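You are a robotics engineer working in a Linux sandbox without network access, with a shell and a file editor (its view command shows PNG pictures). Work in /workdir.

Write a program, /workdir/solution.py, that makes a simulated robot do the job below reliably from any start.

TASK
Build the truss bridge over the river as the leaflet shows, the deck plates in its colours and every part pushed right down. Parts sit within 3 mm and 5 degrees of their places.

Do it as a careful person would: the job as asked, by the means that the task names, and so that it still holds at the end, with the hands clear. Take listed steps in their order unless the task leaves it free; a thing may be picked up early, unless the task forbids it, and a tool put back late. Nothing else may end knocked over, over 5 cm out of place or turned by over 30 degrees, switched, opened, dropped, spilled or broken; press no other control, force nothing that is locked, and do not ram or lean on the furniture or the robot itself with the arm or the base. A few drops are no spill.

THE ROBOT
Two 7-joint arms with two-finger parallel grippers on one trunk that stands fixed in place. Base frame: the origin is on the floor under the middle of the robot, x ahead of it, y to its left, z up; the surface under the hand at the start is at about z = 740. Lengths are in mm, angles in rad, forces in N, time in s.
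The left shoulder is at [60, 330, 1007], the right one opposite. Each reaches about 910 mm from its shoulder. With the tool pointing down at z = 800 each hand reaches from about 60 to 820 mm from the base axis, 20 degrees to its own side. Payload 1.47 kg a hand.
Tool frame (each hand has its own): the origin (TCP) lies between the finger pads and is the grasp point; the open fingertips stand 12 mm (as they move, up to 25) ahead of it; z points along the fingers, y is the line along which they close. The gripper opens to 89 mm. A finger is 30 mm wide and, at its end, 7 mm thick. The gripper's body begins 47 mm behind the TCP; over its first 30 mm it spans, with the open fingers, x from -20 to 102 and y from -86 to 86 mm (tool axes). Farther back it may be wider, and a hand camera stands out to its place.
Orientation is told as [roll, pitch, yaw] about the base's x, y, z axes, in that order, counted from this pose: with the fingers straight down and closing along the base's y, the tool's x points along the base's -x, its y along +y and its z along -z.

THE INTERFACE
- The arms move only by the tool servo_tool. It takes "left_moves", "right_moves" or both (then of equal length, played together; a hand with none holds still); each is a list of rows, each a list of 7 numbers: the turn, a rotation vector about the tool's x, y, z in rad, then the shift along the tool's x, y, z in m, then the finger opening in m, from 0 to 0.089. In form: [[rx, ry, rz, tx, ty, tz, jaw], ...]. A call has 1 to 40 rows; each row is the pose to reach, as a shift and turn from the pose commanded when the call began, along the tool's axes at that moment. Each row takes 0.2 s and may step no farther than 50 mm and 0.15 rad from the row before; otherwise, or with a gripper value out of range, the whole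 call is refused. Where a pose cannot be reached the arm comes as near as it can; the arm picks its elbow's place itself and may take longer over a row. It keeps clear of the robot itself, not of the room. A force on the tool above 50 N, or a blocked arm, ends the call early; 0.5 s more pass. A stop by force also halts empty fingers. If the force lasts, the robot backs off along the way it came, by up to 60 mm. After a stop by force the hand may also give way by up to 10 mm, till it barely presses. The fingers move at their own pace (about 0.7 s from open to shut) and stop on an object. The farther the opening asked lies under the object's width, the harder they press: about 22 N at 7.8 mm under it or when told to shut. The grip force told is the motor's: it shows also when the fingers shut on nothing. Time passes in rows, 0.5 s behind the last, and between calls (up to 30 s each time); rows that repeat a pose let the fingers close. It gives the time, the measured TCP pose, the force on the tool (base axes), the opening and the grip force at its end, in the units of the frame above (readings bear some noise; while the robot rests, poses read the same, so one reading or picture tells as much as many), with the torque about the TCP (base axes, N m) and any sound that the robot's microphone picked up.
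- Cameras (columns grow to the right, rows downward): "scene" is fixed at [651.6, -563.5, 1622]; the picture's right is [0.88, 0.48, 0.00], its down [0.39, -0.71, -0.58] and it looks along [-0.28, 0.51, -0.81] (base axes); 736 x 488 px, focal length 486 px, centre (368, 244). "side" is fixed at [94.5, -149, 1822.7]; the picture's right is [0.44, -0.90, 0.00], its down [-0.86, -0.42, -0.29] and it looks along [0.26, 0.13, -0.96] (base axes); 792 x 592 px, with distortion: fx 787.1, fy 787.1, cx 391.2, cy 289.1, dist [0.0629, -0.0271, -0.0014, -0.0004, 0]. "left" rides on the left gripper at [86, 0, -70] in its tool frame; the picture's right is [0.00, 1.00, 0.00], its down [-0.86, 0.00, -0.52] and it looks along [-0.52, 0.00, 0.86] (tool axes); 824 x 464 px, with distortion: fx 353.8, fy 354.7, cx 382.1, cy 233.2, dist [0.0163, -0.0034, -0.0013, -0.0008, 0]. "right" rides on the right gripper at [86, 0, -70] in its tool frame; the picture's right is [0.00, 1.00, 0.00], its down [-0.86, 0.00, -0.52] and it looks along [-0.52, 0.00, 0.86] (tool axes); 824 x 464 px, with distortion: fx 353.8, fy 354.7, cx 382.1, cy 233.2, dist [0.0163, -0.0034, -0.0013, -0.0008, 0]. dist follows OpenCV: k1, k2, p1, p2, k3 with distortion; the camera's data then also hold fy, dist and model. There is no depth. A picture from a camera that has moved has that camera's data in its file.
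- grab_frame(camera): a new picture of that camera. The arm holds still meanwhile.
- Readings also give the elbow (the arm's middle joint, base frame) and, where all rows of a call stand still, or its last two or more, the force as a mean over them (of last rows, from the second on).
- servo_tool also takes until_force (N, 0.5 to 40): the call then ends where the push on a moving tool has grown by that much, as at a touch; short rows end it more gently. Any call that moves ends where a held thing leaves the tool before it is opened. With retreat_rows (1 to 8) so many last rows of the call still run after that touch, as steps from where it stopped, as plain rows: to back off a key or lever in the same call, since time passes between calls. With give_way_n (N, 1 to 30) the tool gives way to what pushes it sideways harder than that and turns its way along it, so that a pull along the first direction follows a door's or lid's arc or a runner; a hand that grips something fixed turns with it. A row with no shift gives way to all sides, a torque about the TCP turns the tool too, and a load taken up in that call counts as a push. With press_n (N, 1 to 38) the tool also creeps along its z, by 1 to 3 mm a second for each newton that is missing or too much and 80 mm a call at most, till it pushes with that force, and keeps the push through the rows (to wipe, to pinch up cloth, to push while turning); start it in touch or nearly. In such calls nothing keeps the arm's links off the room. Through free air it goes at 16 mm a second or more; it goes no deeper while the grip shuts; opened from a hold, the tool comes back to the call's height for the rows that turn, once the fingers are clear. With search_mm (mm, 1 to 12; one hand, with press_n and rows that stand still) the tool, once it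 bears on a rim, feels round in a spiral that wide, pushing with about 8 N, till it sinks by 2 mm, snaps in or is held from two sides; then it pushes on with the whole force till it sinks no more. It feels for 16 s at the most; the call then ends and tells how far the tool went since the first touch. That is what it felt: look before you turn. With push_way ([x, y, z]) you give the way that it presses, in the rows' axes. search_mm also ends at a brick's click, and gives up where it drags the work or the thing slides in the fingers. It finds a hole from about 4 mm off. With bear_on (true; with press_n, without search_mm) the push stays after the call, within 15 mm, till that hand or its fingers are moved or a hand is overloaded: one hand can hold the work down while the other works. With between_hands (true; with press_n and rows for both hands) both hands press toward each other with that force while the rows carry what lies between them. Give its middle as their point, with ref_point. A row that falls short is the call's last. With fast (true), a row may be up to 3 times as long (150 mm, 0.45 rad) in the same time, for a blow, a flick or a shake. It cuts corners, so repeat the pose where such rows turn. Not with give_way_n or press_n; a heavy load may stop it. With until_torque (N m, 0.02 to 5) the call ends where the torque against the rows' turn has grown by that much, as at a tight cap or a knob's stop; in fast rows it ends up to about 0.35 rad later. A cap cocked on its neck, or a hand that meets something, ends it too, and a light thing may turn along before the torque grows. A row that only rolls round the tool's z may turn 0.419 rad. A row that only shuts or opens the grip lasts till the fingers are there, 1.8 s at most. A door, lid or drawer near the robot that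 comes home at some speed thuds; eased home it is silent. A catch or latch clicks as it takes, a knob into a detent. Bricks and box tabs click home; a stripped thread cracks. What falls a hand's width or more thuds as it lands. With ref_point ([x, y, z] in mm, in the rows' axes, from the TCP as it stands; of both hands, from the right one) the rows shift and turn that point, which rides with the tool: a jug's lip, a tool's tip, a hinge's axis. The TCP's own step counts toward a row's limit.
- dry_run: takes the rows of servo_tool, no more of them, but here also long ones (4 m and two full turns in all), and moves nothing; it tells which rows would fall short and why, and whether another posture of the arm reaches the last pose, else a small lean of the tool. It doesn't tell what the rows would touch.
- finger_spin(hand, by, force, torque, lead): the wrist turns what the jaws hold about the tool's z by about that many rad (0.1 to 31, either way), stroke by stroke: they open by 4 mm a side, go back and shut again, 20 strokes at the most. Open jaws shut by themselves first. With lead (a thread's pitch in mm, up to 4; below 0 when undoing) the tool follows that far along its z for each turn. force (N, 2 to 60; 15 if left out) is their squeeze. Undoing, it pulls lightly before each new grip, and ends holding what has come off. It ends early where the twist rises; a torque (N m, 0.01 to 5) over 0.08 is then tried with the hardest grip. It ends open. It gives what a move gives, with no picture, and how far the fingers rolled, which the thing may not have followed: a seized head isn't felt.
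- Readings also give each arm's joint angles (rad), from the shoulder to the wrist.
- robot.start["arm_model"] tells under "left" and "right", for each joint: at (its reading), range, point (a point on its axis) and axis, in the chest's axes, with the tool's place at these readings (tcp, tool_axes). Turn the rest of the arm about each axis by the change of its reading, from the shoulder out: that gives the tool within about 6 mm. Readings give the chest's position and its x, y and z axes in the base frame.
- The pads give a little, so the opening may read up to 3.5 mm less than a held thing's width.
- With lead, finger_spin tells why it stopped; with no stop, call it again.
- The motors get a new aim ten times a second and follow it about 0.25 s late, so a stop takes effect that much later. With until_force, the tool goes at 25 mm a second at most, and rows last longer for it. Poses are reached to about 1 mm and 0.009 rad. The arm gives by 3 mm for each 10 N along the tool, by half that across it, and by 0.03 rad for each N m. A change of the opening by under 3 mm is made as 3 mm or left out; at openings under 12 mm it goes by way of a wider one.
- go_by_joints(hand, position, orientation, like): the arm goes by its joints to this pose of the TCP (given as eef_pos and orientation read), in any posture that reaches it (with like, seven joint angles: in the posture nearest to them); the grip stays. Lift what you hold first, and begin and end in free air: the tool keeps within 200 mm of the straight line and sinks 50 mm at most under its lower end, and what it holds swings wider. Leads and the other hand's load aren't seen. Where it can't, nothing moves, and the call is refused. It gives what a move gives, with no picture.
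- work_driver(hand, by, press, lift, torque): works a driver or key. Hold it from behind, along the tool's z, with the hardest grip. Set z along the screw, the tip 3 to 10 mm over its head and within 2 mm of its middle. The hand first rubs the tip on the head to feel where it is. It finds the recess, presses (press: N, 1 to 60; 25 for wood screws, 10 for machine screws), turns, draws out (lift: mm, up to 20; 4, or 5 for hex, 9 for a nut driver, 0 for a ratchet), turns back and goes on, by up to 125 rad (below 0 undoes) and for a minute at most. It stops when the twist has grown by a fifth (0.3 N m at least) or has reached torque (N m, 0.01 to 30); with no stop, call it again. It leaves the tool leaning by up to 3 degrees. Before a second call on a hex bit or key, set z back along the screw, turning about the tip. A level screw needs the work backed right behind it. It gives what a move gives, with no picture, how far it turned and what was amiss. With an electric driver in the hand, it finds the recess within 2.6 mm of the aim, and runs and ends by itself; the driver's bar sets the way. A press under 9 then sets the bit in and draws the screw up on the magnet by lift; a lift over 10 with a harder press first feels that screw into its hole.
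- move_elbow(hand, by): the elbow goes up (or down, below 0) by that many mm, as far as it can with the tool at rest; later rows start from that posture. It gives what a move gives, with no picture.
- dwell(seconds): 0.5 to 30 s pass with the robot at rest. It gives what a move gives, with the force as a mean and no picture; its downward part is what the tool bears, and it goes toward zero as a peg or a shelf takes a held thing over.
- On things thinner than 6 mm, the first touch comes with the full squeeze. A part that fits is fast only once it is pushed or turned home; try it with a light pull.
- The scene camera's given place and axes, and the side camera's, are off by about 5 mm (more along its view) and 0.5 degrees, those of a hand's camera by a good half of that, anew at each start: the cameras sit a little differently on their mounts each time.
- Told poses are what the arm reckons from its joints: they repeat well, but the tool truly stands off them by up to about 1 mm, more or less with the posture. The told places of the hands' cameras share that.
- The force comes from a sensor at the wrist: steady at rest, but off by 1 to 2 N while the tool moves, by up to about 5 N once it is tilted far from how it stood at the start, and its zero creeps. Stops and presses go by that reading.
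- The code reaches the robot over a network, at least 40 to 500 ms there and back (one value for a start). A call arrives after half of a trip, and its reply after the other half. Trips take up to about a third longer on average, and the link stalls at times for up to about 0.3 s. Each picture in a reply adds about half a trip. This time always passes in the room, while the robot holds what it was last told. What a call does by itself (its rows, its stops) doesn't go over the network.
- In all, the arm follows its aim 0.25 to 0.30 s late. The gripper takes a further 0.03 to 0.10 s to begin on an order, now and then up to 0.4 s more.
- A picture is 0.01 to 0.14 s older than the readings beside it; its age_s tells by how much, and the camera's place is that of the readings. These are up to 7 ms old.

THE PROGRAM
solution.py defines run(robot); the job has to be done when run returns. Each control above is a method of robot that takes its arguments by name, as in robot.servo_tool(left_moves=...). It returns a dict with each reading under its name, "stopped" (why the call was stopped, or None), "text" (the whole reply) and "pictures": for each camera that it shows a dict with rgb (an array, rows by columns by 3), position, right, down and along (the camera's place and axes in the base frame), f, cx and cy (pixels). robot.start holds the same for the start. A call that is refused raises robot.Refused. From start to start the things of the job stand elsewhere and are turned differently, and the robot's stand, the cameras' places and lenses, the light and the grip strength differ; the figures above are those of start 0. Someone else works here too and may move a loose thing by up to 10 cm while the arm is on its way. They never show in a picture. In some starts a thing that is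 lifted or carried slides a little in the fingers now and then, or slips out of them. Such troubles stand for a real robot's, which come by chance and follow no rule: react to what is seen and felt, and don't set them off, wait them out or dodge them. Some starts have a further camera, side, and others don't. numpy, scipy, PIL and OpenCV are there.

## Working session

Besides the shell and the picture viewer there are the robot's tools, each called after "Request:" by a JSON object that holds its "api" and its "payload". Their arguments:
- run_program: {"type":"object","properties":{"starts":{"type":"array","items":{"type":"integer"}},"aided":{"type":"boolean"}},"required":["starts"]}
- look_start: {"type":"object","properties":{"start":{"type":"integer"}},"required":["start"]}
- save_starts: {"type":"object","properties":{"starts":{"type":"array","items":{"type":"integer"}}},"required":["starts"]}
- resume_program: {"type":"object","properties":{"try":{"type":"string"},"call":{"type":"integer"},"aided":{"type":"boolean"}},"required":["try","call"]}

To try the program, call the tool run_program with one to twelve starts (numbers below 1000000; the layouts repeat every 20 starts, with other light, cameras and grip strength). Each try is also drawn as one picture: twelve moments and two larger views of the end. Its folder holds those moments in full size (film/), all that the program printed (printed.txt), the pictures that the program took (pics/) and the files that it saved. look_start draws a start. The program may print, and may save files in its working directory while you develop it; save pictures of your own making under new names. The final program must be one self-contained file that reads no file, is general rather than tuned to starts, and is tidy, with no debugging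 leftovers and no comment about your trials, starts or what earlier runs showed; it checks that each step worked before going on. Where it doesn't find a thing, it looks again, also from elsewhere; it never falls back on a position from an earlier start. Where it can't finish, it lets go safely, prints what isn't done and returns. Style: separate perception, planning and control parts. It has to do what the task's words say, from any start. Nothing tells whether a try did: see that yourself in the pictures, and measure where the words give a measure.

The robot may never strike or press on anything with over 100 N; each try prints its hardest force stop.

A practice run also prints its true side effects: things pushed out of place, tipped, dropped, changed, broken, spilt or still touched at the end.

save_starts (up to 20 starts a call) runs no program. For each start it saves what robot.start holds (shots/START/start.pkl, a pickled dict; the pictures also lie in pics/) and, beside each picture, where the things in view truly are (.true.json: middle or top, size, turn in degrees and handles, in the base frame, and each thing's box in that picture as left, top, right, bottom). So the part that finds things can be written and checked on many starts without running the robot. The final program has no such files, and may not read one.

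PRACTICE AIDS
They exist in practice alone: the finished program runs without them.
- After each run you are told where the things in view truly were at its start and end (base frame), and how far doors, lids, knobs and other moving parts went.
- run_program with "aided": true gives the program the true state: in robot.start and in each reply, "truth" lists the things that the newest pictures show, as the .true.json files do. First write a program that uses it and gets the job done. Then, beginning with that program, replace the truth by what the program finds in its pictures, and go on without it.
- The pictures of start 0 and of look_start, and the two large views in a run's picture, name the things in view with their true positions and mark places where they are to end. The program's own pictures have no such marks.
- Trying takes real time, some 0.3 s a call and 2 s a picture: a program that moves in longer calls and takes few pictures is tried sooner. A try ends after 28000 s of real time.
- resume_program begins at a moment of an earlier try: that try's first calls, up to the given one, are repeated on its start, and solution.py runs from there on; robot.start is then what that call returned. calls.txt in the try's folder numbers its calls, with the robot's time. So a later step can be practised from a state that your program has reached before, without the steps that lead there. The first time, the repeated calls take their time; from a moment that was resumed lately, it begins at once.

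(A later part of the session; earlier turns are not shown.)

Request:
{"api": "run_program", "payload": {"starts": [303,305,306,307,308,309,310,311,314,315,316,319], "aided": true}}

```text
start 303: the program ran to its end; ended at 809 s after 383 calls; force stops 0; side effects: none; picture: runs/017_start303/film.png
truly, at the start (base frame, mm): bridge pier middle [564.0, 243.0, 780.0], turned 96.0 degrees; bridge pier middle [489.0, -462.0, 769.0], turned -127.0 degrees; pegged girder middle [319.0, -40.0, 760.0], turned -90.0 degrees; deck plate middle [376.0, -450.0, 745.0], turned -88.0 degrees; deck plate middle [341.0, 279.0, 756.0], turned 170.0 degrees; deck plate middle [445.0, 295.0, 756.0], turned -90.0 degrees; deck plate middle [515.0, -346.0, 756.0], turned 31.0 degrees; deck plate middle [281.0, -342.0, 754.0], turned 64.0 degrees; deck plate middle [528.0, 313.0, 756.0], turned 83.0 degrees; side truss middle [523.0, -40.0, 798.0], turned -90.0 degrees; side truss middle [573.0, -40.0, 798.0], turned -90.0 degrees; notched tie middle [370.0, 178.0, 759.0], turned -90.0 degrees; notched tie middle [495.0, 149.0, 759.0], turned 77.0 degrees; notched tie middle [577.0, -251.0, 759.0], turned -178.0 degrees; river base middle [420.0, -40.0, 758.0], turned -90.0 degrees; bridge project board middle [445.0, -40.0, 752.0], turned -90.0 degrees
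truly, at the end (base frame, mm): bridge pier middle [420.0, 65.0, 785.0], turned 90.0 degrees; bridge pier middle [420.0, -145.0, 785.0], turned 90.0 degrees; pegged girder middle [420.0, -40.0, 814.0], turned 90.0 degrees; deck plate middle [421.0, -150.0, 820.0], turned 90.0 degrees; deck plate middle [421.0, 26.0, 820.0], turned -90.0 degrees; deck plate middle [421.0, -18.0, 820.0], turned 90.0 degrees; deck plate middle [420.0, -62.0, 820.0], turned -90.0 degrees; deck plate middle [421.0, -106.0, 820.0], turned -90.0 degrees; deck plate middle [420.0, 70.0, 820.0], turned -91.0 degrees; side truss middle [389.0, -40.0, 839.0], turned -90.0 degrees; side truss middle [451.0, -41.0, 839.0], turned -90.0 degrees; notched tie middle [419.0, -40.0, 882.0], turned -91.0 degrees; notched tie middle [420.0, 35.0, 882.0], turned -91.0 degrees; notched tie middle [420.0, -115.0, 882.0], turned -91.0 degrees; red plug middle [546.0, -569.0, 747.0], turned -1.0 degrees; green plug middle [516.0, -669.0, 747.0], turned -1.0 degrees
535 The part slipped out of the fingers.
809 The bridge is built.

start 305: the program ran to its end; ended at 613 s after 340 calls; force stops 0; side effects: none; picture: runs/017_start305/film.png
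truly, at the start (base frame, mm): bridge pier middle [546.0, 341.0, 780.0], turned -93.0 degrees; bridge pier middle [467.0, -354.0, 770.0], turned -146.0 degrees; pegged girder middle [234.0, 80.0, 758.0], turned -90.0 degrees; deck plate middle [400.0, -193.0, 756.0], turned -23.0 degrees; deck plate middle [305.0, 395.0, 756.0], turned -90.0 degrees; deck plate middle [383.0, 361.0, 756.0], turned -112.0 degrees; deck plate middle [507.0, -241.0, 756.0], turned -77.0 degrees; deck plate middle [370.0, -383.0, 745.0], turned -159.0 degrees; deck plate middle [466.0, 439.0, 756.0], turned -75.0 degrees; side truss middle [473.0, 60.0, 798.0], turned -90.0 degrees; side truss middle [523.0, 60.0, 798.0], turned -90.0 degrees; notched tie middle [306.0, 276.0, 759.0], turned 123.0 degrees; notched tie middle [454.0, 251.0, 759.0], turned 107.0 degrees; notched tie middle [272.0, -354.0, 748.0], turned -56.0 degrees; bridge leaflet middle [675.0, 46.0, 873.0], turned -91.0 degrees; river base middle [370.0, 60.0, 758.0], turned -90.0 degrees
truly, at the end (base frame, mm): bridge pier middle [371.0, 166.0, 785.0], turned 90.0 degrees; bridge pier middle [371.0, -44.0, 785.0], turned 90.0 degrees; pegged girder middle [371.0, 61.0, 814.0], turned 90.0 degrees; deck plate middle [371.0, -49.0, 820.0], turned 91.0 degrees; deck plate middle [371.0, 127.0, 820.0], turned 90.0 degrees; deck plate middle [371.0, 83.0, 820.0], turned 90.0 degrees; deck plate middle [371.0, 39.0, 820.0], turned 91.0 degrees; deck plate middle [372.0, -5.0, 820.0], turned 91.0 degrees; deck plate middle [371.0, 171.0, 820.0], turned 90.0 degrees; side truss middle [340.0, 60.0, 839.0], turned -90.0 degrees; side truss middle [402.0, 60.0, 839.0], turned -90.0 degrees; notched tie middle [371.0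, -15.0, 882.0], turned 90.0 degrees; notched tie middle [370.0, 135.0, 882.0], turned 90.0 degrees; notched tie middle [371.0, 60.0, 882.0], turned -90.0 degrees; red plug middle [496.0, -469.0, 747.0], turned -1.0 degrees; green plug middle [466.0, -569.0, 747.0], turned -1.0 degrees
613 The bridge is built.

start 306: the program ran to its end; ended at 1065 s after 490 calls; force stops 0; side effects: none; picture: runs/017_start306/film.png
truly, at the start (base frame, mm): bridge pier middle [409.0, 262.0, 767.0], turned -87.0 degrees; bridge pier middle [366.0, -266.0, 767.0], turned -40.0 degrees; pegged girder middle [269.0, -40.0, 760.0], turned -90.0 degrees; deck plate middle [420.0, -489.0, 745.0], turned -3.0 degrees; deck plate middle [305.0, 295.0, 756.0], turned -90.0 degrees; deck plate middle [400.0, 338.0, 756.0], turned -41.0 degrees; deck plate middle [541.0, -373.0, 756.0], turned 156.0 degrees; deck plate middle [250.0, -485.0, 745.0], turned 12.0 degrees; deck plate middle [518.0, 299.0, 756.0], turned 134.0 degrees; side truss middle [473.0, -40.0, 798.0], turned -90.0 degrees; side truss middle [523.0, -40.0, 798.0], turned -90.0 degrees; notched tie middle [378.0, 150.0, 759.0], turned 84.0 degrees; notched tie middle [299.0, 223.0, 759.0], turned -76.0 degrees; notched tie middle [486.0, -461.0, 754.0], turned -168.0 degrees; bridge leaflet middle [671.0, 0.0, 873.0], turned -90.0 degrees; river base middle [370.0, -40.0, 758.0], turned -90.0 degrees
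truly, at the end (base frame, mm): bridge pier middle [370.0, 65.0, 785.0], turned 90.0 degrees; bridge pier middle [371.0, -145.0, 785.0], turned -90.0 degrees; pegged girder middle [371.0, -39.0, 814.0], turned -90.0 degrees; deck plate middle [372.0, -149.0, 820.0], turned -89.0 degrees; deck plate middle [371.0, 27.0, 820.0], turned 91.0 degrees; deck plate middle [371.0, -17.0, 820.0], turned 90.0 degrees; deck plate middle [371.0, -61.0, 820.0], turned -89.0 degrees; deck plate middle [371.0, -105.0, 820.0], turned -89.0 degrees; deck plate middle [371.0, 71.0, 820.0], turned -89.0 degrees; side truss middle [340.0, -40.0, 839.0], turned 90.0 degrees; side truss middle [402.0, -39.0, 839.0], turned -90.0 degrees; notched tie middle [371.0, 35.0, 882.0], turned 91.0 degrees; notched tie middle [371.0, -114.0, 882.0], turned -90.0 degrees; notched tie middle [371.0, -40.0, 882.0], turned 90.0 degrees; red plug middle [496.0, -569.0, 747.0], turned -1.0 degrees; folded blue t-shirt middle [580.0, 500.0, 771.0], turned -89.0 degrees
293 The part slipped out of the fingers.
397 The part slipped out of the fingers.
731 The part slipped out of the fingers.
867 The part slipped out of the fingers.
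974 The part slipped out of the fingers.
1065 The bridge is built.

start 307: the program ran to its end; ended at 1054 s after 274 calls; force stops 0; side effects: none; picture: runs/017_start307/film.png
truly, at the start (base frame, mm): bridge pier middle [502.0, 188.0, 780.0], turned -83.0 degrees; bridge pier middle [484.0, -151.0, 767.0], turned -59.0 degrees; pegged girder middle [269.0, 10.0, 760.0], turned -90.0 degrees; deck plate middle [484.0, -433.0, 745.0], turned -106.0 degrees; deck plate middle [275.0, 378.0, 756.0], turned -37.0 degrees; deck plate middle [395.0, 345.0, 756.0], turned -90.0 degrees; deck plate middle [561.0, -281.0, 753.0], turned -30.0 degrees; deck plate middle [325.0, -337.0, 756.0], turned 148.0 degrees; deck plate middle [650.0, 352.0, 745.0], turned -162.0 degrees; side truss middle [473.0, 10.0, 798.0], turned -90.0 degrees; side truss middle [523.0, 10.0, 798.0], turned -90.0 degrees; notched tie middle [341.0, 228.0, 759.0], turned -94.0 degrees; notched tie middle [388.0, 299.0, 759.0], turned 93.0 degrees; notched tie middle [348.0, -227.0, 759.0], turned -176.0 degrees; river base middle [370.0, 10.0, 758.0], turned -90.0 degrees; bridge project board middle [395.0, 10.0, 752.0], turned -90.0 degrees
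truly, at the end (base frame, mm): bridge pier middle [369.0, 115.0, 785.0], turned -90.0 degrees; bridge pier middle [370.0, -95.0, 785.0], turned -90.0 degrees; pegged girder middle [328.0, 10.0, 794.0], turned 63.0 degrees; deck plate middle [484.0, -433.0, 745.0], turned -106.0 degrees; deck plate middle [275.0, 378.0, 756.0], turned -37.0 degrees; deck plate middle [395.0, 345.0, 756.0], turned -90.0 degrees; deck plate middle [561.0, -281.0, 753.0], turned -30.0 degrees; deck plate middle [325.0, -337.0, 756.0], turned 148.0 degrees; deck plate middle [650.0, 352.0, 745.0], turned -162.0 degrees; side truss middle [473.0, 10.0, 798.0], turned -90.0 degrees; side truss middle [523.0, 10.0, 798.0], turned -90.0 degrees; notched tie middle [341.0, 228.0, 759.0], turned -94.0 degrees; notched tie middle [388.0, 299.0, 759.0], turned 93.0 degrees; notched tie middle [348.0, -227.0, 759.0], turned -176.0 degrees; red plug middle [496.0, -519.0, 747.0], turned -1.0 degrees; green plug middle [466.0, -619.0, 747.0], turned -1.0 degrees
247 The part slipped out of the fingers.
272 No part can be brought to the girder at (0, 0) on the base.
527 No part can be brought to the girder at (0, 0) on the base.
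777 No part can be brought to the girder at (0, 0) on the base.
1027 No part can be brought to the girder at (0, 0) on the base.
1054 Not done:

start 308: the program ran to its end; ended at 1494 s after 521 calls; force stops 0; side effects: none; picture: runs/017_start308/film.png
truly, at the start (base frame, mm): bridge pier middle [629.0, 228.0, 770.0], turned 49.0 degrees; bridge pier middle [445.0, -274.0, 781.0], turned -123.0 degrees; pegged girder middle [319.0, -40.0, 760.0], turned -90.0 degrees; deck plate middle [473.0, -358.0, 756.0], turned 34.0 degrees; deck plate middle [392.0, 230.0, 756.0], turned 2.0 degrees; deck plate middle [476.0, 254.0, 756.0], turned 178.0 degrees; deck plate middle [610.0, -384.0, 752.0], turned 0.0 degrees; deck plate middle [353.0, -449.0, 745.0], turned -2.0 degrees; deck plate middle [562.0, 316.0, 756.0], turned -36.0 degrees; side truss middle [523.0, -40.0, 798.0], turned -90.0 degrees; side truss middle [573.0, -40.0, 798.0], turned -90.0 degrees; notched tie middle [331.0, 161.0, 759.0], turned -173.0 degrees; notched tie middle [506.0, 165.0, 759.0], turned 79.0 degrees; notched tie middle [268.0, -339.0, 748.0], turned 10.0 degrees; river base middle [420.0, -40.0, 758.0], turned -90.0 degrees; bridge project board middle [445.0, -40.0, 752.0], turned -90.0 degrees
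truly, at the end (base frame, mm): bridge pier middle [420.0, 66.0, 785.0], turned -90.0 degrees; bridge pier middle [420.0, -144.0, 785.0], turned 90.0 degrees; pegged girder middle [420.0, -39.0, 814.0], turned 90.0 degrees; deck plate middle [421.0, -148.0, 820.0], turned -90.0 degrees; deck plate middle [420.0, 28.0, 820.0], turned -90.0 degrees; deck plate middle [420.0, -17.0, 820.0], turned 90.0 degrees; deck plate middle [421.0, -61.0, 820.0], turned -90.0 degrees; deck plate middle [421.0, -104.0, 820.0], turned -89.0 degrees; deck plate middle [420.0, 72.0, 820.0], turned 90.0 degrees; side truss middle [471.0, -35.0, 793.0], turned -90.0 degrees; side truss middle [389.0, -39.0, 839.0], turned -90.0 degrees; notched tie middle [331.0, 161.0, 759.0], turned -173.0 degrees; notched tie middle [506.0, 165.0, 759.0], turned 79.0 degrees; notched tie middle [268.0, -339.0, 748.0], turned 10.0 degrees; red plug middle [546.0, -569.0, 747.0], turned -1.0 degrees; green plug middle [516.0, -669.0, 747.0], turned -1.0 degrees
166 The fingers met something on their way to the pier.
439 The plate does not sit right.
466 The part slipped out of the fingers.
596 The part slipped out of the fingers.
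674 The part slipped out of the fingers.
767 The fingers did not close on the truss.
802 The truss is no longer where it was.
852 The truss is no longer where it was.
1068 No part can be brought to the truss at (0, 31) on the base.
1264 No part can be brought to the truss at (0, 31) on the base.
1484 No part can be brought to the truss at (0, 31) on the base.
1484 No part can be brought to the truss at (0, 31) on the base.
1494 Not done:

start 309: the program ran to its end; ended at 698 s after 398 calls; force stops 0; side effects: none; picture: runs/017_start309/film.png
truly, at the start (base frame, mm): bridge pier middle [603.0, 386.0, 756.0], turned 150.0 degrees; bridge pier middle [485.0, -273.0, 780.0], turned 26.0 degrees; pegged girder middle [269.0, 60.0, 760.0], turned -90.0 degrees; deck plate middle [400.0, -237.0, 756.0], turned -10.0 degrees; deck plate middle [375.0, 319.0, 756.0], turned -180.0 degrees; deck plate middle [457.0, 347.0, 756.0], turned 81.0 degrees; deck plate middle [608.0, -286.0, 745.0], turned 164.0 degrees; deck plate middle [406.0, -364.0, 745.0], turned -73.0 degrees; deck plate middle [494.0, 420.0, 756.0], turned 18.0 degrees; side truss middle [473.0, 60.0, 798.0], turned -90.0 degrees; side truss middle [523.0, 60.0, 798.0], turned -90.0 degrees; notched tie middle [331.0, 266.0, 759.0], turned 77.0 degrees; notched tie middle [297.0, 340.0, 759.0], turned -71.0 degrees; notched tie middle [285.0, -196.0, 759.0], turned -47.0 degrees; bridge leaflet middle [672.0, 43.0, 873.0], turned -91.0 degrees; river base middle [370.0, 60.0, 758.0], turned -90.0 degrees
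truly, at the end (base frame, mm): bridge pier middle [370.0, 165.0, 785.0], turned 90.0 degrees; bridge pier middle [369.0, -45.0, 785.0], turned -90.0 degrees; pegged girder middle [370.0, 59.0, 814.0], turned 90.0 degrees; deck plate middle [370.0, -50.0, 820.0], turned 90.0 degrees; deck plate middle [371.0, 125.0, 820.0], turned 89.0 degrees; deck plate middle [371.0, 82.0, 820.0], turned -90.0 degrees; deck plate middle [370.0, 38.0, 820.0], turned -90.0 degrees; deck plate middle [370.0, -6.0, 820.0], turned 90.0 degrees; deck plate middle [371.0, 169.0, 820.0], turned -90.0 degrees; side truss middle [339.0, 60.0, 839.0], turned -90.0 degrees; side truss middle [401.0, 59.0, 839.0], turned -90.0 degrees; notched tie middle [370.0, 134.0, 882.0], turned -90.0 degrees; notched tie middle [370.0, 59.0, 882.0], turned -91.0 degrees; notched tie middle [370.0, -16.0, 882.0], turned -90.0 degrees; red plug middle [496.0, -469.0, 747.0], turned -1.0 degrees; green plug middle [466.0, -569.0, 747.0], turned -1.0 degrees
457 The part slipped out of the fingers.
614 The part slipped out of the fingers.
698 The bridge is built.

start 310: the program ran to its end; ended at 756 s after 391 calls; force stops 0; side effects: none; picture: runs/017_start310/film.png
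truly, at the start (base frame, mm): bridge pier middle [548.0, 204.0, 780.0], turned 168.0 degrees; bridge pier middle [522.0, -513.0, 769.0], turned 127.0 degrees; pegged girder middle [269.0, -90.0, 760.0], turned -90.0 degrees; deck plate middle [394.0, -551.0, 745.0], turned 180.0 degrees; deck plate middle [277.0, 289.0, 756.0], turned -56.0 degrees; deck plate middle [368.0, 248.0, 756.0], turned -171.0 degrees; deck plate middle [474.0, -418.0, 756.0], turned 102.0 degrees; deck plate middle [251.0, -496.0, 751.0], turned 32.0 degrees; deck plate middle [446.0, 240.0, 756.0], turned 50.0 degrees; side truss middle [473.0, -90.0, 798.0], turned -90.0 degrees; side truss middle [523.0, -90.0, 798.0], turned -90.0 degrees; notched tie middle [360.0, 99.0, 759.0], turned 85.0 degrees; notched tie middle [347.0, 173.0, 759.0], turned -66.0 degrees; notched tie middle [246.0, -339.0, 759.0], turned -21.0 degrees; river base middle [370.0, -90.0, 758.0], turned -90.0 degrees; bridge project board middle [395.0, -90.0, 752.0], turned -90.0 degrees
truly, at the end (base frame, mm): bridge pier middle [371.0, 15.0, 785.0], turned 90.0 degrees; bridge pier middle [371.0, -195.0, 785.0], turned -90.0 degrees; pegged girder middle [372.0, -89.0, 814.0], turned 90.0 degrees; deck plate middle [373.0, -199.0, 820.0], turned 92.0 degrees; deck plate middle [373.0, -23.0, 820.0], turned 90.0 degrees; deck plate middle [373.0, -67.0, 820.0], turned 90.0 degrees; deck plate middle [372.0, -111.0, 820.0], turned 90.0 degrees; deck plate middle [373.0, -155.0, 820.0], turned -90.0 degrees; deck plate middle [372.0, 21.0, 820.0], turned -90.0 degrees; side truss middle [340.0, -90.0, 839.0], turned -90.0 degrees; side truss middle [402.0, -90.0, 839.0], turned -90.0 degrees; notched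 tie middle [371.0, -90.0, 882.0], turned -90.0 degrees; notched tie middle [372.0, -15.0, 882.0], turned -90.0 degrees; notched tie middle [372.0, -165.0, 882.0], turned -90.0 degrees; red plug middle [496.0, -619.0, 747.0], turned -1.0 degrees; folded blue t-shirt middle [580.0, 451.0, 771.0], turned -89.0 degrees
282 The part slipped out of the fingers.
547 The part slipped out of the fingers.
625 The part slipped out of the fingers.
756 The bridge is built.

start 311: the program ran to its end; ended at 1073 s after 542 calls; force stops 0; side effects: none; picture: runs/017_start311/film.png
truly, at the start (base frame, mm): bridge pier middle [498.0, 320.0, 780.0], turned 175.0 degrees; bridge pier middle [432.0, -183.0, 780.0], turned -35.0 degrees; pegged girder middle [419.0, 60.0, 760.0], turned -90.0 degrees; deck plate middle [517.0, -257.0, 756.0], turned 35.0 degrees; deck plate middle [435.0, 377.0, 756.0], turned -2.0 degrees; deck plate middle [571.0, 370.0, 756.0], turned 89.0 degrees; deck plate middle [672.0, -309.0, 756.0], turned -11.0 degrees; deck plate middle [408.0, -322.0, 756.0], turned 168.0 degrees; deck plate middle [806.0, 300.0, 745.0], turned 0.0 degrees; side truss middle [623.0, 60.0, 798.0], turned -90.0 degrees; side truss middle [673.0, 60.0, 798.0], turned -90.0 degrees; notched tie middle [568.0, 435.0, 759.0], turned 127.0 degrees; notched tie middle [655.0, 411.0, 759.0], turned 34.0 degrees; notched tie middle [561.0, -374.0, 748.0], turned -112.0 degrees; river base middle [520.0, 60.0, 758.0], turned -90.0 degrees; bridge project board middle [545.0, 60.0, 752.0], turned -90.0 degrees
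truly, at the end (base frame, mm): bridge pier middle [521.0, 164.0, 785.0], turned -90.0 degrees; bridge pier middle [521.0, -46.0, 785.0], turned -90.0 degrees; pegged girder middle [522.0, 59.0, 814.0], turned 90.0 degrees; deck plate middle [522.0, -51.0, 820.0], turned -90.0 degrees; deck plate middle [522.0, 124.0, 820.0], turned -90.0 degrees; deck plate middle [522.0, 80.0, 820.0], turned -90.0 degrees; deck plate middle [522.0, 37.0, 820.0], turned -90.0 degrees; deck plate middle [522.0, -7.0, 820.0], turned -90.0 degrees; deck plate middle [523.0, 168.0, 820.0], turned -91.0 degrees; side truss middle [490.0, 60.0, 839.0], turned -90.0 degrees; side truss middle [553.0, 59.0, 839.0], turned -90.0 degrees; notched tie middle [521.0, 134.0, 882.0], turned 89.0 degrees; notched tie middle [655.0, 411.0, 759.0], turned 34.0 degrees; notched tie middle [561.0, -374.0, 748.0], turned -112.0 degrees; river base middle [521.0, 60.0, 758.0], turned -90.0 degrees; bridge project board middle [545.0, 60.0, 752.0], turned -90.0 degrees
146 The fingers did not close on the pier.
186 The right hand did not get where it was to go.
371 The part slipped out of the fingers.
695 The part slipped out of the fingers.
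758 The part slipped out of the fingers.
784 The tie is no longer where it was.
933 The left hand did not get where it was to go.
1049 The left hand did not get where it was to go.
1051 The left hand did not get where it was to go.
1053 The left hand did not get where it was to go.
1054 The left hand did not get where it was to go.
1056 The left hand did not get where it was to go.
1058 The left hand did not get where it was to go.
1060 The left hand did not get where it was to go.
1062 The left hand did not get where it was to go.
1064 The left hand did not get where it was to go.
1066 The left hand did not get where it was to go.
1067 The left hand did not get where it was to go.
1069 The left hand did not get where it was to go.
1071 The left hand did not get where it was to go.
1073 The left hand did not get where it was to go.
1073 Not done:

start 314: the program ran to its end; ended at 922 s after 458 calls; force stops 0; side effects: none; picture: runs/017_start314/film.png
truly, at the start (base frame, mm): bridge pier middle [470.0, 195.0, 782.0], turned -90.0 degrees; bridge pier middle [391.0, -307.0, 780.0], turned 25.0 degrees; pegged girder middle [253.0, 9.0, 760.0], turned 85.0 degrees; deck plate middle [389.0, -466.0, 745.0], turned -142.0 degrees; deck plate middle [305.0, 295.0, 756.0], turned -90.0 degrees; deck plate middle [390.0, 311.0, 756.0], turned 6.0 degrees; deck plate middle [543.0, -355.0, 756.0], turned 54.0 degrees; deck plate middle [295.0, -336.0, 756.0], turned 38.0 degrees; deck plate middle [455.0, 300.0, 756.0], turned 171.0 degrees; side truss middle [473.0, -40.0, 798.0], turned -90.0 degrees; side truss middle [523.0, -40.0, 798.0], turned -90.0 degrees; notched tie middle [576.0, 287.0, 746.0], turned -179.0 degrees; notched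 tie middle [307.0, 195.0, 759.0], turned -45.0 degrees; notched tie middle [286.0, -250.0, 759.0], turned 116.0 degrees; river base middle [370.0, -40.0, 758.0], turned -90.0 degrees; bridge project board middle [395.0, -40.0, 752.0], turned -90.0 degrees
truly, at the end (base frame, mm): bridge pier middle [371.0, 66.0, 785.0], turned -90.0 degrees; bridge pier middle [371.0, -144.0, 785.0], turned -90.0 degrees; pegged girder middle [372.0, -38.0, 814.0], turned -90.0 degrees; deck plate middle [372.0, -148.0, 820.0], turned 91.0 degrees; deck plate middle [372.0, 28.0, 820.0], turned 89.0 degrees; deck plate middle [372.0, -16.0, 820.0], turned -90.0 degrees; deck plate middle [372.0, -60.0, 820.0], turned -90.0 degrees; deck plate middle [372.0, -104.0, 820.0], turned -90.0 degrees; deck plate middle [372.0, 72.0, 820.0], turned -90.0 degrees; side truss middle [340.0, -39.0, 839.0], turned -90.0 degrees; side truss middle [402.0, -39.0, 839.0], turned -90.0 degrees; notched tie middle [371.0, -39.0, 882.0], turned -90.0 degrees; notched tie middle [372.0, 36.0, 882.0], turned -90.0 degrees; notched tie middle [372.0, -113.0, 882.0], turned 90.0 degrees; red plug middle [496.0, -569.0, 747.0], turned -1.0 degrees; folded blue t-shirt middle [580.0, 501.0, 771.0], turned -89.0 degrees
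382 The part slipped out of the fingers.
486 The part slipped out of the fingers.
603 The part slipped out of the fingers.
637 The part slipped out of the fingers.
922 The bridge is built.

start 315: the program ran to its end; ended at 254 s after 124 calls; force stops 0; side effects: none; picture: runs/017_start315/film.png
truly, at the start (base frame, mm): bridge pier middle [396.0, 274.0, 781.0], turned 130.0 degrees; bridge pier middle [560.0, -375.0, 756.0], turned 89.0 degrees; pegged girder middle [269.0, 60.0, 760.0], turned -90.0 degrees; deck plate middle [323.0, -165.0, 756.0], turned -82.0 degrees; deck plate middle [283.0, 407.0, 756.0], turned -134.0 degrees; deck plate middle [358.0, 360.0, 756.0], turned 71.0 degrees; deck plate middle [380.0, -314.0, 756.0], turned 172.0 degrees; deck plate middle [272.0, -393.0, 745.0], turned 119.0 degrees; deck plate middle [470.0, 419.0, 756.0], turned 4.0 degrees; side truss middle [473.0, 60.0, 798.0], turned -90.0 degrees; side truss middle [523.0, 60.0, 798.0], turned -90.0 degrees; notched tie middle [527.0, 344.0, 759.0], turned 72.0 degrees; notched tie middle [292.0, 275.0, 759.0], turned -99.0 degrees; notched tie middle [233.0, -244.0, 757.0], turned -138.0 degrees; river base middle [370.0, 60.0, 758.0], turned -90.0 degrees; bridge project board middle [395.0, 60.0, 752.0], turned -90.0 degrees
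truly, at the end (base frame, mm): bridge pier middle [369.0, 166.0, 785.0], turned 90.0 degrees; bridge pier middle [532.0, -289.0, 795.0], turned -123.0 degrees; pegged girder middle [269.0, 60.0, 760.0], turned -90.0 degrees; deck plate middle [323.0, -165.0, 756.0], turned -82.0 degrees; deck plate middle [283.0, 407.0, 756.0], turned -134.0 degrees; deck plate middle [358.0, 360.0, 756.0], turned 71.0 degrees; deck plate middle [380.0, -314.0, 756.0], turned 172.0 degrees; deck plate middle [272.0, -393.0, 745.0], turned 119.0 degrees; deck plate middle [470.0, 419.0, 756.0], turned 3.0 degrees; side truss middle [473.0, 60.0, 798.0], turned -90.0 degrees; side truss middle [523.0, 60.0, 798.0], turned -90.0 degrees; notched tie middle [527.0, 344.0, 759.0], turned 72.0 degrees; notched tie middle [292.0, 275.0, 759.0], turned -99.0 degrees; notched tie middle [232.0, -244.0, 757.0], turned -138.0 degrees; red plug middle [496.0, -469.0, 747.0], turned -1.0 degrees; blue plug middle [556.0, -479.0, 747.0], turned -1.0 degrees
116 The part slipped out of the fingers.
226 The right hand did not get where it was to go.
243 The pier did not stay as it was set down.
249 The right hand did not get where it was to go.
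250 The right hand did not get where it was to go.
254 The right hand did not get where it was to go.
  return _methods._mean(a, axis=axis, dtype=dtype,
  ret = ret.dtype.type(ret / rcount)
~~~~~~~~~~~~~~~^^^^^^^^^^^^^^^^^^^^^^^^^^
  File "solution.py", line 926, in rough_poses
    rough += rummage(views, SKETCHES[shape], tint, region, known, possible)
             ~~~~~~~^^^^^^^^^^^^^^^^^^^^^^^^^^^^^^^^^^^^^^^^^^^^^^^^^^^^^^^
  File "solution.py", line 681, in rummage
    frames = poses(random.choice(points[tinted > 0.6], len(turns)) - turns @ sketch.anchor, turns)
                   ~~~~~~~~~~~~~^^^^^^^^^^^^^^^^^^^^^^^^^^^^^^^^^^
  File "numpy/random/_generator.pyx", line 869, in numpy.random._generator.Generator.choice
ValueError: a cannot be empty unless no samples are taken

start 316: the program ran to its end; ended at 1070 s after 522 calls; force stops 0; side effects: none; picture: runs/017_start316/film.png
truly, at the start (base frame, mm): bridge pier middle [620.0, 245.0, 782.0], turned -90.0 degrees; bridge pier middle [674.0, -191.0, 780.0], turned -165.0 degrees; pegged girder middle [398.0, -3.0, 760.0], turned -96.0 degrees; deck plate middle [547.0, -292.0, 756.0], turned -130.0 degrees; deck plate middle [439.0, 369.0, 756.0], turned 51.0 degrees; deck plate middle [545.0, 345.0, 756.0], turned -90.0 degrees; deck plate middle [632.0, -426.0, 745.0], turned 10.0 degrees; deck plate middle [384.0, -309.0, 754.0], turned -156.0 degrees; deck plate middle [786.0, 326.0, 745.0], turned -71.0 degrees; side truss middle [623.0, 10.0, 798.0], turned -90.0 degrees; side truss middle [673.0, 10.0, 798.0], turned -90.0 degrees; notched tie middle [470.0, 228.0, 759.0], turned -90.0 degrees; notched tie middle [635.0, 318.0, 759.0], turned -132.0 degrees;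 notched tie middle [367.0, -212.0, 746.0], turned 8.0 degrees; river base middle [520.0, 10.0, 758.0], turned -90.0 degrees; bridge project board middle [545.0, 10.0, 752.0], turned -90.0 degrees
truly, at the end (base frame, mm): bridge pier middle [521.0, 115.0, 785.0], turned -90.0 degrees; bridge pier middle [520.0, -95.0, 785.0], turned 90.0 degrees; pegged girder middle [521.0, 9.0, 814.0], turned 90.0 degrees; deck plate middle [520.0, -100.0, 820.0], turned 90.0 degrees; deck plate middle [521.0, 75.0, 820.0], turned -90.0 degrees; deck plate middle [521.0, 31.0, 820.0], turned 90.0 degrees; deck plate middle [521.0, -12.0, 820.0], turned -90.0 degrees; deck plate middle [521.0, -57.0, 820.0], turned 90.0 degrees; deck plate middle [521.0, 119.0, 820.0], turned 90.0 degrees; side truss middle [490.0, 10.0, 839.0], turned -90.0 degrees; side truss middle [552.0, 10.0, 839.0], turned -90.0 degrees; notched tie middle [521.0, 85.0, 882.0], turned -90.0 degrees; notched tie middle [521.0, 10.0, 882.0], turned 90.0 degrees; notched tie middle [520.0, -65.0, 882.0], turned 90.0 degrees; red plug middle [646.0, -518.0, 747.0], turned -1.0 degrees; green plug middle [616.0, -619.0, 747.0], turned -1.0 degrees
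494 The part slipped out of the fingers.
774 The part slipped out of the fingers.
816 The part slipped out of the fingers.
868 The fingers did not close on the tie.
936 The fingers did not close on the tie.
952 The right hand did not get where it was to go.
955 The right hand did not get where it was to go.
958 The right hand did not get where it was to go.
1025 The right hand did not get where it was to go.
1070 The bridge is built.

start 319: the program ran to its end; ended at 1688 s after 746 calls; force stops 0; side effects: none; picture: runs/017_start319/film.png
truly, at the start (base frame, mm): bridge pier middle [702.0, 403.0, 756.0], turned 164.0 degrees; bridge pier middle [526.0, -308.0, 769.0], turned -119.0 degrees; pegged girder middle [369.0, 110.0, 760.0], turned -90.0 degrees; deck plate middle [522.0, -197.0, 756.0], turned 26.0 degrees; deck plate middle [405.0, 445.0, 756.0], turned -90.0 degrees; deck plate middle [481.0, 461.0, 756.0], turned 51.0 degrees; deck plate middle [606.0, -181.0, 756.0], turned 93.0 degrees; deck plate middle [349.0, -235.0, 756.0], turned -64.0 degrees; deck plate middle [566.0, 473.0, 756.0], turned -143.0 degrees; side truss middle [573.0, 110.0, 798.0], turned -90.0 degrees; side truss middle [623.0, 110.0, 798.0], turned -90.0 degrees; notched tie middle [405.0, 337.0, 759.0], turned 101.0 degrees; notched tie middle [490.0, 327.0, 759.0], turned 175.0 degrees; notched tie middle [471.0, -109.0, 759.0], turned 98.0 degrees; river base middle [470.0, 110.0, 758.0], turned -90.0 degrees; bridge project board middle [495.0, 110.0, 752.0], turned -90.0 degrees
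truly, at the end (base frame, mm): bridge pier middle [469.0, 216.0, 785.0], turned -90.0 degrees; bridge pier middle [470.0, 6.0, 785.0], turned 90.0 degrees; pegged girder middle [391.0, 109.0, 770.0], turned 25.0 degrees; deck plate middle [522.0, -197.0, 756.0], turned 26.0 degrees; deck plate middle [405.0, 445.0, 756.0], turned -90.0 degrees; deck plate middle [481.0, 461.0, 756.0], turned 51.0 degrees; deck plate middle [606.0, -181.0, 756.0], turned 93.0 degrees; deck plate middle [349.0, -235.0, 756.0], turned -64.0 degrees; deck plate middle [566.0, 473.0, 756.0], turned -143.0 degrees; side truss middle [573.0, 110.0, 798.0], turned -90.0 degrees; side truss middle [623.0, 110.0, 798.0], turned -90.0 degrees; notched tie middle [405.0, 337.0, 759.0], turned 101.0 degrees; notched tie middle [490.0, 327.0, 759.0], turned 175.0 degrees; notched tie middle [471.0, -109.0, 759.0], turned 98.0 degrees; red plug middle [596.0, -419.0, 747.0], turned -1.0 degrees; green plug middle [566.0, -519.0, 747.0], turned -1.0 degrees
144 The fingers did not close on the pier.
214 The part slipped out of the fingers.
371 The left hand did not get where it was to go.
407 The left hand did not get where it was to go.
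446 The left hand did not get where it was to go.
481 The left hand did not get where it was to go.
521 The part slipped out of the fingers.
557 The left hand did not get where it was to go.
596 The left hand did not get where it was to go.
632 The left hand did not get where it was to go.
671 The left hand did not get where it was to go.
707 The left hand did not get where it was to go.
748 The left hand did not get where it was to go.
784 The left hand did not get where it was to go.
824 The left hand did not get where it was to go.
860 The left hand did not get where it was to go.
900 The left hand did not get where it was to go.
936 The left hand did not get where it was to go.
976 The left hand did not get where it was to go.
1012 The left hand did not get where it was to go.
1052 The left hand did not get where it was to go.
1088 The left hand did not get where it was to go.
1128 The left hand did not get where it was to go.
1166 The left hand did not get where it was to go.
1207 The left hand did not get where it was to go.
1243 The left hand did not get where it was to go.
1282 The left hand did not get where it was to go.
1318 The left hand did not get where it was to go.
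1359 The left hand did not get where it was to go.
1396 The left hand did not get where it was to go.
1438 The left hand did not get where it was to go.
1474 The left hand did not get where it was to go.
1514 The left hand did not get where it was to go.
1551 The left hand did not get where it was to go.
1592 The left hand did not get where it was to go.
1629 The left hand did not get where it was to go.
1672 The left hand did not get where it was to go.
1688 Not done:
```

```bash
cd /workdir; cat v/lg.sh; grep -v "known\|candidates" runs/017_start315/out.txt | sed -n '6,200p' | cut -c1-230 | tail -62
```

```text
#!/bin/bash
# lg.sh run pattern before after max
grep -v " known \|candidates\|   elbow" runs/$1/out.txt | grep -m ${5:-1} -B ${3:-10} -A ${4:-1} -e "$2" | sed 's/  */ /g; s/truetilt/tt/; s/stopped in row//; s/on the base//' | cut -c1-170
 187.9 #88   picked 48.9 20.1 to [ 490.7 -264.3  795.1]
 189.4 #89    elbow [-0.93, 0.44, 1.05, 2.4, 1.46, -0.32, 1.49] [-0.81, 0.35, 0.91, 2.44, 1.36, -0.23, 1.64]
 197.1 #92   follow True 0.77 wood pier at [ 490.5 -265.3  824.4] tilt 89.8 | err [ 1.5 -0.3 -0.6] truetilt 90
 201.8 #94   lowered -0.6 F [-1.3, -1.2, 1.1] off [-0.  -0.4 -0.6] [-0.   0.  -0.3]
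 206.9 #99   confirm True 0.57 wood pier at [ 490.1 -264.3  795.1] tilt 90.0 | err [ 1.1 -0.3  0.1] truetilt 90
 206.9 #99 Move right wood pier at [ 490.1 -264.3  795.1] tilt 90.0 | err [ 1.1 -0.3  0.1] truetilt 90 pick [ 482.1 -256.3  832.4] [0.62, -0.61, -0.5] jaw 50 the pier at (105, 0) on the base
 212.2 #101   confirm True 0.75 wood pier at [ 490.1 -263.   795.1] tilt 90.0 | err [1.1 1.  0.1] truetilt 90
 217.5 #105   follow True 0.58 wood pier at [ 490.3 -263.2  794.6] tilt 89.8 | err [ 0.3  0.8 -0.4] truetilt 90
 219.7 #106   picked 32.1 20.0 to [370.2 -44.3 785.3]
 221.3 #107    TXT right hand out of reach, approached as far as the arm can: row 1
 221.3 #107    elbow [-1.47, -0.95, 2.1, 2.13, 2.62, -0.55, -1.05] [-1.92, -0.62, 2.69, 2.25, 1.94, -0.86, -0.45]
 226.4 #108    TXT right hand out of reach, approached as far as the arm can: row 22 (row 22: joint 3, 7 at its end (1 is at the shoulder); short by 8.0 mm and 0.122 rad)
 226.4 #108 PRINT The right hand did not get where it was to go.
 228.8 #110    TXT right hand out of reach, approached as far as the arm can: row 2 (row 2: joint 3, 7 at its end (1 is at the shoulder); short by 9.0 mm and 0.017 rad)
 229.8 #111    TXT right hand out of reach, approached as far as the arm can: row 1
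 234.7 #113   follow False 0.07 wood pier at [ 491.2 -263.   825.4] tilt 90.3 | err [-25.8  19.   14.4] truetilt 111
 238.4 #115   lowered 18.5 F [-1.6, -0.6, 0.0] off [ 1.3 -0.  18.5] [ 0.1 -0.5  0.2]
 243.2 #120   confirm False 0.17 wood pier at [ 491.8 -262.9  813.6] tilt 90.3 | err [-40.2  26.1  18.6] truetilt 90
 243.2 #120 PRINT The pier did not stay as it was set down.
 245.3 #121    TXT right hand out of reach, approached as far as the arm can: row 1
 245.3 #121    elbow [-1.09, -0.7, 2.01, 2.44, 2.48, -0.7, -0.8] [-1.72, -0.36, 2.74, 2.52, 2.03, -1.02, -0.35]
 248.8 #122    TXT right hand out of reach, approached as far as the arm can: row 14 (row 14: joint 3, 7 at its end (1 is at the shoulder); short by 3.0 mm and 0.07 rad)
 248.8 #122 PRINT The right hand did not get where it was to go.
 249.7 #123    TXT right hand out of reach, approached as far as the arm can: row 1 (row 1: joint 3, 7 at its end (1 is at the shoulder); short by 13.0 mm and 0.122 rad)
 249.7 #123 PRINT The right hand did not get where it was to go.
 253.6 #124    TXT right hand out of reach, approached as far as the arm can: row 16 (row 16: joint 3, 5 at its end (1 is at the shoulder); short by 8.0 mm and 0.14 rad)
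 253.6 #124 PRINT The right hand did not get where it was to go.
 253.6 #124 Traceback (most recent call last):
  File "solution.py", line 2156, in run
    try: _run(_Robot(robot))
         ~~~~^^^^^^^^^^^^^^^
  File "solution.py", line 2050, in run
    builder.build()
    ~~~~~~~~~~~~~^^
  File "solution.py", line 2025, in build
    self.search()
    ~~~~~~~~~~~^^
  File "solution.py", line 1836, in search
    self.take_stock(self.doubt)
    ~~~~~~~~~~~~~~~^^^^^^^^^^^^
  File "solution.py", line 1831, in take_stock
    self.bench.update(views, self.kit, point)
    ~~~~~~~~~~~~~~~~~^^^^^^^^^^^^^^^^^^^^^^^^
  File "solution.py", line 2116, in new
    t0 = _time.process_time(); r = old(self, *a, **k); _last['cpu'] = _time.process_time() - t0
                                   ~~~^^^^^^^^^^^^^^^
  File "solution.py", line 1035, in update
                       ~~~~~~~~~~~~~~~^^^^^^^^^^^^^^^^^^^^^^^^^^
  File "solution.py", line 2116, in new
    t0 = _time.process_time(); r = old(self, *a, **k); _last['cpu'] = _time.process_time() - t0
                                   ~~~^^^^^^^^^^^^^^^
    for frame in self.rough_poses(views, shape, tint, spot):
                 ~~~~~~~~~~~~~~~~^^^^^^^^^^^^^^^^^^^^^^^^^^
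  File "solution.py", line 926, in rough_poses
             ~~~~~~~^^^^^^^^^^^^^^^^^^^^^^^^^^^^^^^^^^^^^^^^^^^^^^^^^^^^^^^
  File "solution.py", line 681, in rummage
    frames = poses(random.choice(points[tinted > 0.6], len(turns)) - turns @ sketch.anchor, turns)
                   ~~~~~~~~~~~~~^^^^^^^^^^^^^^^^^^^^^^^^^^^^^^^^^^
  File "numpy/random/_generator.pyx", line 869, in numpy.random._generator.Generator.choice
ValueError: a cannot be empty unless no samples are taken

 253.6 #124 cpu 47
```

```bash
cd /workdir && v/lg.sh 017_start311 "did not get" 14 3 1; echo ......; v/lg.sh 017_start311 "no longer" 22 32 1
```

```text
 127.8 #63 Move right wood pier at [ 432.8 -183.9 780.3] tilt 0.0 | err [ 0.8 -0.9 0.3] tt 0 pick [ 432.8 -183.9 806. ] [-0.0, 0.0, -1.0] jaw 50 the pier at (105, 0) 
 139.0 #67 confirm True 0.75 wood pier at [ 432.7 -182.8 780.3] tilt 0.0 | err [0.7 0.2 0.3] tt 0
 146.3 #71 PRINT The fingers did not close on the pier.
 165.9 #80 confirm True 0.76 blue plate at [ 673.3 -309.2 756.3] tilt 0.0 | err [ 1.3 -0.2 0.3] tt 0
 165.9 #80 confirm True 0.72 yellow plate at [ 408.3 -322.5 756. ] tilt 22.2 | err [ 0.3 -0.5 1. ] tt 22
 165.9 #80 confirm True 0.55 red plate at [ 517.4 -257.1 756.3] tilt 0.0 | err [ 0.4 -0.1 0.3] tt 0
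 165.9 #80 confirm True 0.71 wood girder at [418.9 60.3 760.3] tilt 0.0 | err [-0.1 0.3 0.3] tt 0
 165.9 #80 confirm False 0.04 wood pier at [ 432.7 -182.8 780.3] tilt 0.0 | err [-21.3 49.2 13.3] tt 90
 165.9 #80 confirm True 0.80 wood tie at [ 562.1 -373.2 748.3] tilt 0.0 | err [1.1 0.8 0.3] tt 0
 165.9 #80 Move right wood pier at [ 454.8 -231.8 767.4] tilt 90.0 | err [0.8 0.2 0.4] tt 90 pick [ 430.7 -249.5 780.7] [0.63, 0.33, -0.71] jaw 67 None
 176.0 #82 confirm True 0.78 wood pier at [ 454.6 -231.6 767.3] tilt 90.0 | err [0.6 0.4 0.3] tt 90
 181.6 #86 follow True 0.78 wood pier at [ 454.6 -231.5 767.1] tilt 90.2 | err [-0.4 0.5 0.1] tt 90
 183.6 #87 picked 49.2 28.1 to [ 430.1 -190.2 795.3]
 186.5 #88 TXT right hand out of reach, approached as far as the arm can: row 11 (row 11: the arm would meet the robot's body; short by 3.0 mm and 0.105 rad)
 186.5 #88 PRINT The right hand did not get where it was to go.
 189.9 #91 TXT right hand out of reach, approached as far as the arm can: row 1
 193.0 #93 follow True 0.86 wood pier at [ 455.2 -230.3 797.9] tilt 90.2 | err [ 0.2 0.7 -0.1] tt 90
 197.8 #95 lowered -0.1 F [-0.1, -0.3, 0.4] off [ 0.7 -0.9 -0.1] [-0. -0.6 0.4]
......
 675.3 #368 seats True [[1.6, -1.2, 1.0], [0.5, -1.2, 0.9]]
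 675.3 #368 seated wood truss at [552.5 58. 839.8] tilt 0.1 | err [-0.5 -1. 0.8] tt 0
 675.3 #368 Move left wood tie at [568.1 436.5 757.9] tilt 2.0 | err [ 0.1 1.5 -1.1] tt 0 pick [568.3 435.9 779.1] [-0.01, 0.03, -1.0] jaw 30 the tie at (-75, 0) 
 683.6 #371 confirm True 0.79 wood tie at [568.6 435.2 759.3] tilt 0.0 | err [0.6 0.2 0.3] tt 0
 689.2 #375 follow True 0.64 wood tie at [568.8 434.4 759.8] tilt 0.8 | err [-0.2 0.4 0.8] tt 1
 691.2 #376 picked 12.0 27.8 to [521.5 133.3 882.6]
 691.2 #376 DROP tie 13 of 25
 695.3 #377 STOP INJECTED: the held thing left the tool; the commanded pose is now the measured one
 695.3 #377 TXT heard: thud
 695.3 #377 PRINT The part slipped out of the fingers.
 708.2 #384 confirm True 0.69 wood tie at [657.5 412.4 757.5] tilt 3.4 | err [ 2.5 1.4 -1.5] tt 0
 708.2 #384 confirm True 0.70 wood tie at [655.6 410.1 759.3] tilt 0.0 | err [ 0.6 -0.9 0.3] tt 0
 708.2 #384 Move left wood tie at [620.3 280.1 768.9] tilt 88.7 | err [0.3 0.1 0.9] tt 90 pick [619.1 288.4 789.9] [0.08, -0.86, -0.5] jaw 34 None
 744.7 #387 confirm True 0.76 wood tie at [620.9 281. 767.9] tilt 89.2 | err [ 0.9 1. -0.1] tt 90
 750.7 #391 follow True 0.70 wood tie at [619.9 281.5 769.5] tilt 89.1 | err [-0.1 1.5 1.5] tt 90
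 752.6 #392 picked 15.9 27.8 to [520.3 284.8 795.3]
 752.6 #392 DROP tie 15 of 17
 757.5 #393 STOP INJECTED: the held thing left the tool; the commanded pose is now the measured one
 757.5 #393 PRINT The part slipped out of the fingers.
 772.1 #400 confirm True 0.78 wood tie at [657.8 412.3 757.4] tilt 4.0 | err [ 2.8 1.3 -1.6] tt 0
 772.1 #400 Move left wood tie at [670.7 79.4 759.3] tilt 180.0 | err [ 105.7 -203.6 -5.7] tt 90 pick [670.8 87.7 781.2] [-0.0, -0.87, -0.5] jaw 30 None
 784.5 #403 confirm False 0.01 wood tie at [670.7 79.4 759.3] tilt 180.0 | err [ 105.7 -203.6 -5.7] tt 90
 784.5 #403 PRINT The tie is no longer where it was.
 798.0 #410 confirm True 0.79 wood tie at [656.7 412.1 758.3] tilt 2.5 | err [ 1.7 1.1 -0.7] tt 0
 798.0 #410 confirm True 0.78 wood tie at [656.7 411.9 758.4] tilt 2.5 | err [ 1.7 0.9 -0.6] tt 0
 879.3 #424 confirm True 0.58 wood tie at [655. 410.6 759.3] tilt 0.0 | err [-0. -0.4 0.3] tt 0
 879.3 #424 Move left wood tie at [564.9 283.3 765.5] tilt 89.0 | err [-0.1 0.3 0.5] tt 90 pick [556.4 283.2 788.2] [0.82, -0.02, -0.57] jaw 34 None
 890.5 #426 confirm True 0.76 wood tie at [564.6 283.6 764.2] tilt 89.3 | err [-0.4 0.6 -0.8] tt 90
 896.5 #430 follow True 0.71 wood tie at [564.4 283.6 765.3] tilt 89.3 | err [-0.6 0.6 0.3] tt 88
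 898.5 #431 picked 15.9 27.9 to [520.3 284.8 795.3]
 902.8 #433 follow True 0.66 wood tie at [519.3 284.5 825.3] tilt 90.0 | err [ 0.3 -0.5 0.3] tt 90
 907.2 #435 lowered 0.7 F [0.3, -0.4, 0.7] off [0. 0.1 0.7] [-0.2 -0. -0.1]
 912.0 #440 confirm True 0.65 wood tie at [521.1 285.4 795.7] tilt 90.2 | err [-0.9 -1.6 0.7] tt 90
 912.0 #440 Move left wood tie at [521.1 285.4 795.7] tilt 90.2 | err [-0.9 -1.6 0.7] tt 90 pick [503.9 302.3 833. ] [0.62, -0.61, -0.5] jaw 30 None
 918.4 #443 confirm True 0.66 wood tie at [521.7 286.9 795.3] tilt 90.0 | err [-0.3 -0.1 0.3] tt 90
 924.2 #447 follow True 0.63 wood tie at [521.6 286.1 795.3] tilt 90.7 | err [-0.4 0.1 0.3] tt 91
 926.2 #448 picked 12.0 28.4 to [490.3 284.8 759.3]
 933.1 #449 TXT left hand out of reach, approached as far as the arm can: row 21 (row 21: joint 3, 7 at its end (1 is at the shoulder); short by 4.0 mm and 0.14 rad)
 933.1 #449 PRINT The left hand did not get where it was to go.
 940.4 #453 follow True 0.75 wood tie at [520.7 285. 824.3] tilt 90.1 | err [-0.3 0. -1.7] tt 90
 945.0 #455 lowered -2.2 F [-0.7, 0.2, 5.4] off [ 0.2 -0.3 -2.2] [-0.1 -0. -0.1]
 951.4 #460 confirm True 0.73 wood tie at [521.9 286.3 794.3] tilt 90.3 | err [-0.1 0.3 -0.7] tt 90
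 952.9 #461 TXT left hand out of reach, approached as far as the arm can: row 1
 967.1 #469 confirm True 0.70 wood tie at [654.8 410.3 759.3] tilt 0.0 | err [-0.2 -0.7 0.3] tt 0
 967.1 #469 confirm True 0.59 wood tie at [521.8 286. 795.3] tilt 90.0 | err [-0.2 0. 0.3] tt 90
 967.1 #469 Move left wood tie at [521.8 286. 795.3] tilt 90.0 | err [-0.2 0. 0.3] tt 90 pick [506.5 304.4 832.8] [0.56, -0.66, -0.5] jaw 30 None
 974.2 #471 confirm True 0.63 wood tie at [521.5 286.2 795.3] tilt 90.0 | err [-0.5 0.2 0.3] tt 90
 979.8 #475 follow True 0.63 wood tie at [521.9 286.3 792.6] tilt 90.0 | err [-0.1 0.3 -2.4] tt 90
 981.7 #476 picked 12.0 27.6 to [490.3 284.8 759.3]
 992.4 #480 follow True 0.86 wood tie at [491.8 285.3 789.3] tilt 0.3 | err [ 2.8 0.3 -0.7] tt 1
 997.0 #482 lowered -0.6 F [0.6, -0.1, 0.7] off [ 1.2 0.2 -0.6] [-0.1 -0.2 0.1]
1002.0 #487 confirm True 0.76 wood tie at [488.8 284.4 759.3] tilt 0.0 | err [-0.2 -0.6 0.3] tt 0
1002.0 #487 Move left wood tie at [488.8 284.4 759.3] tilt 0.0 | err [-0.2 -0.6 0.3] tt 0 pick [488.8 284.4 777.7] [-0.0, -0.0, -1.0] jaw 30 the tie at (-75, 0) 
1008.7 #490 confirm True 0.77 wood tie at [487.9 284.1 759.3] tilt 0.0 | err [-1.1 -0.9 0.3] tt 0
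1014.2 #494 follow True 0.75 wood tie at [486.9 284. 758.3] tilt 0.4 | err [-2.1 -1. -0.7] tt 0
```

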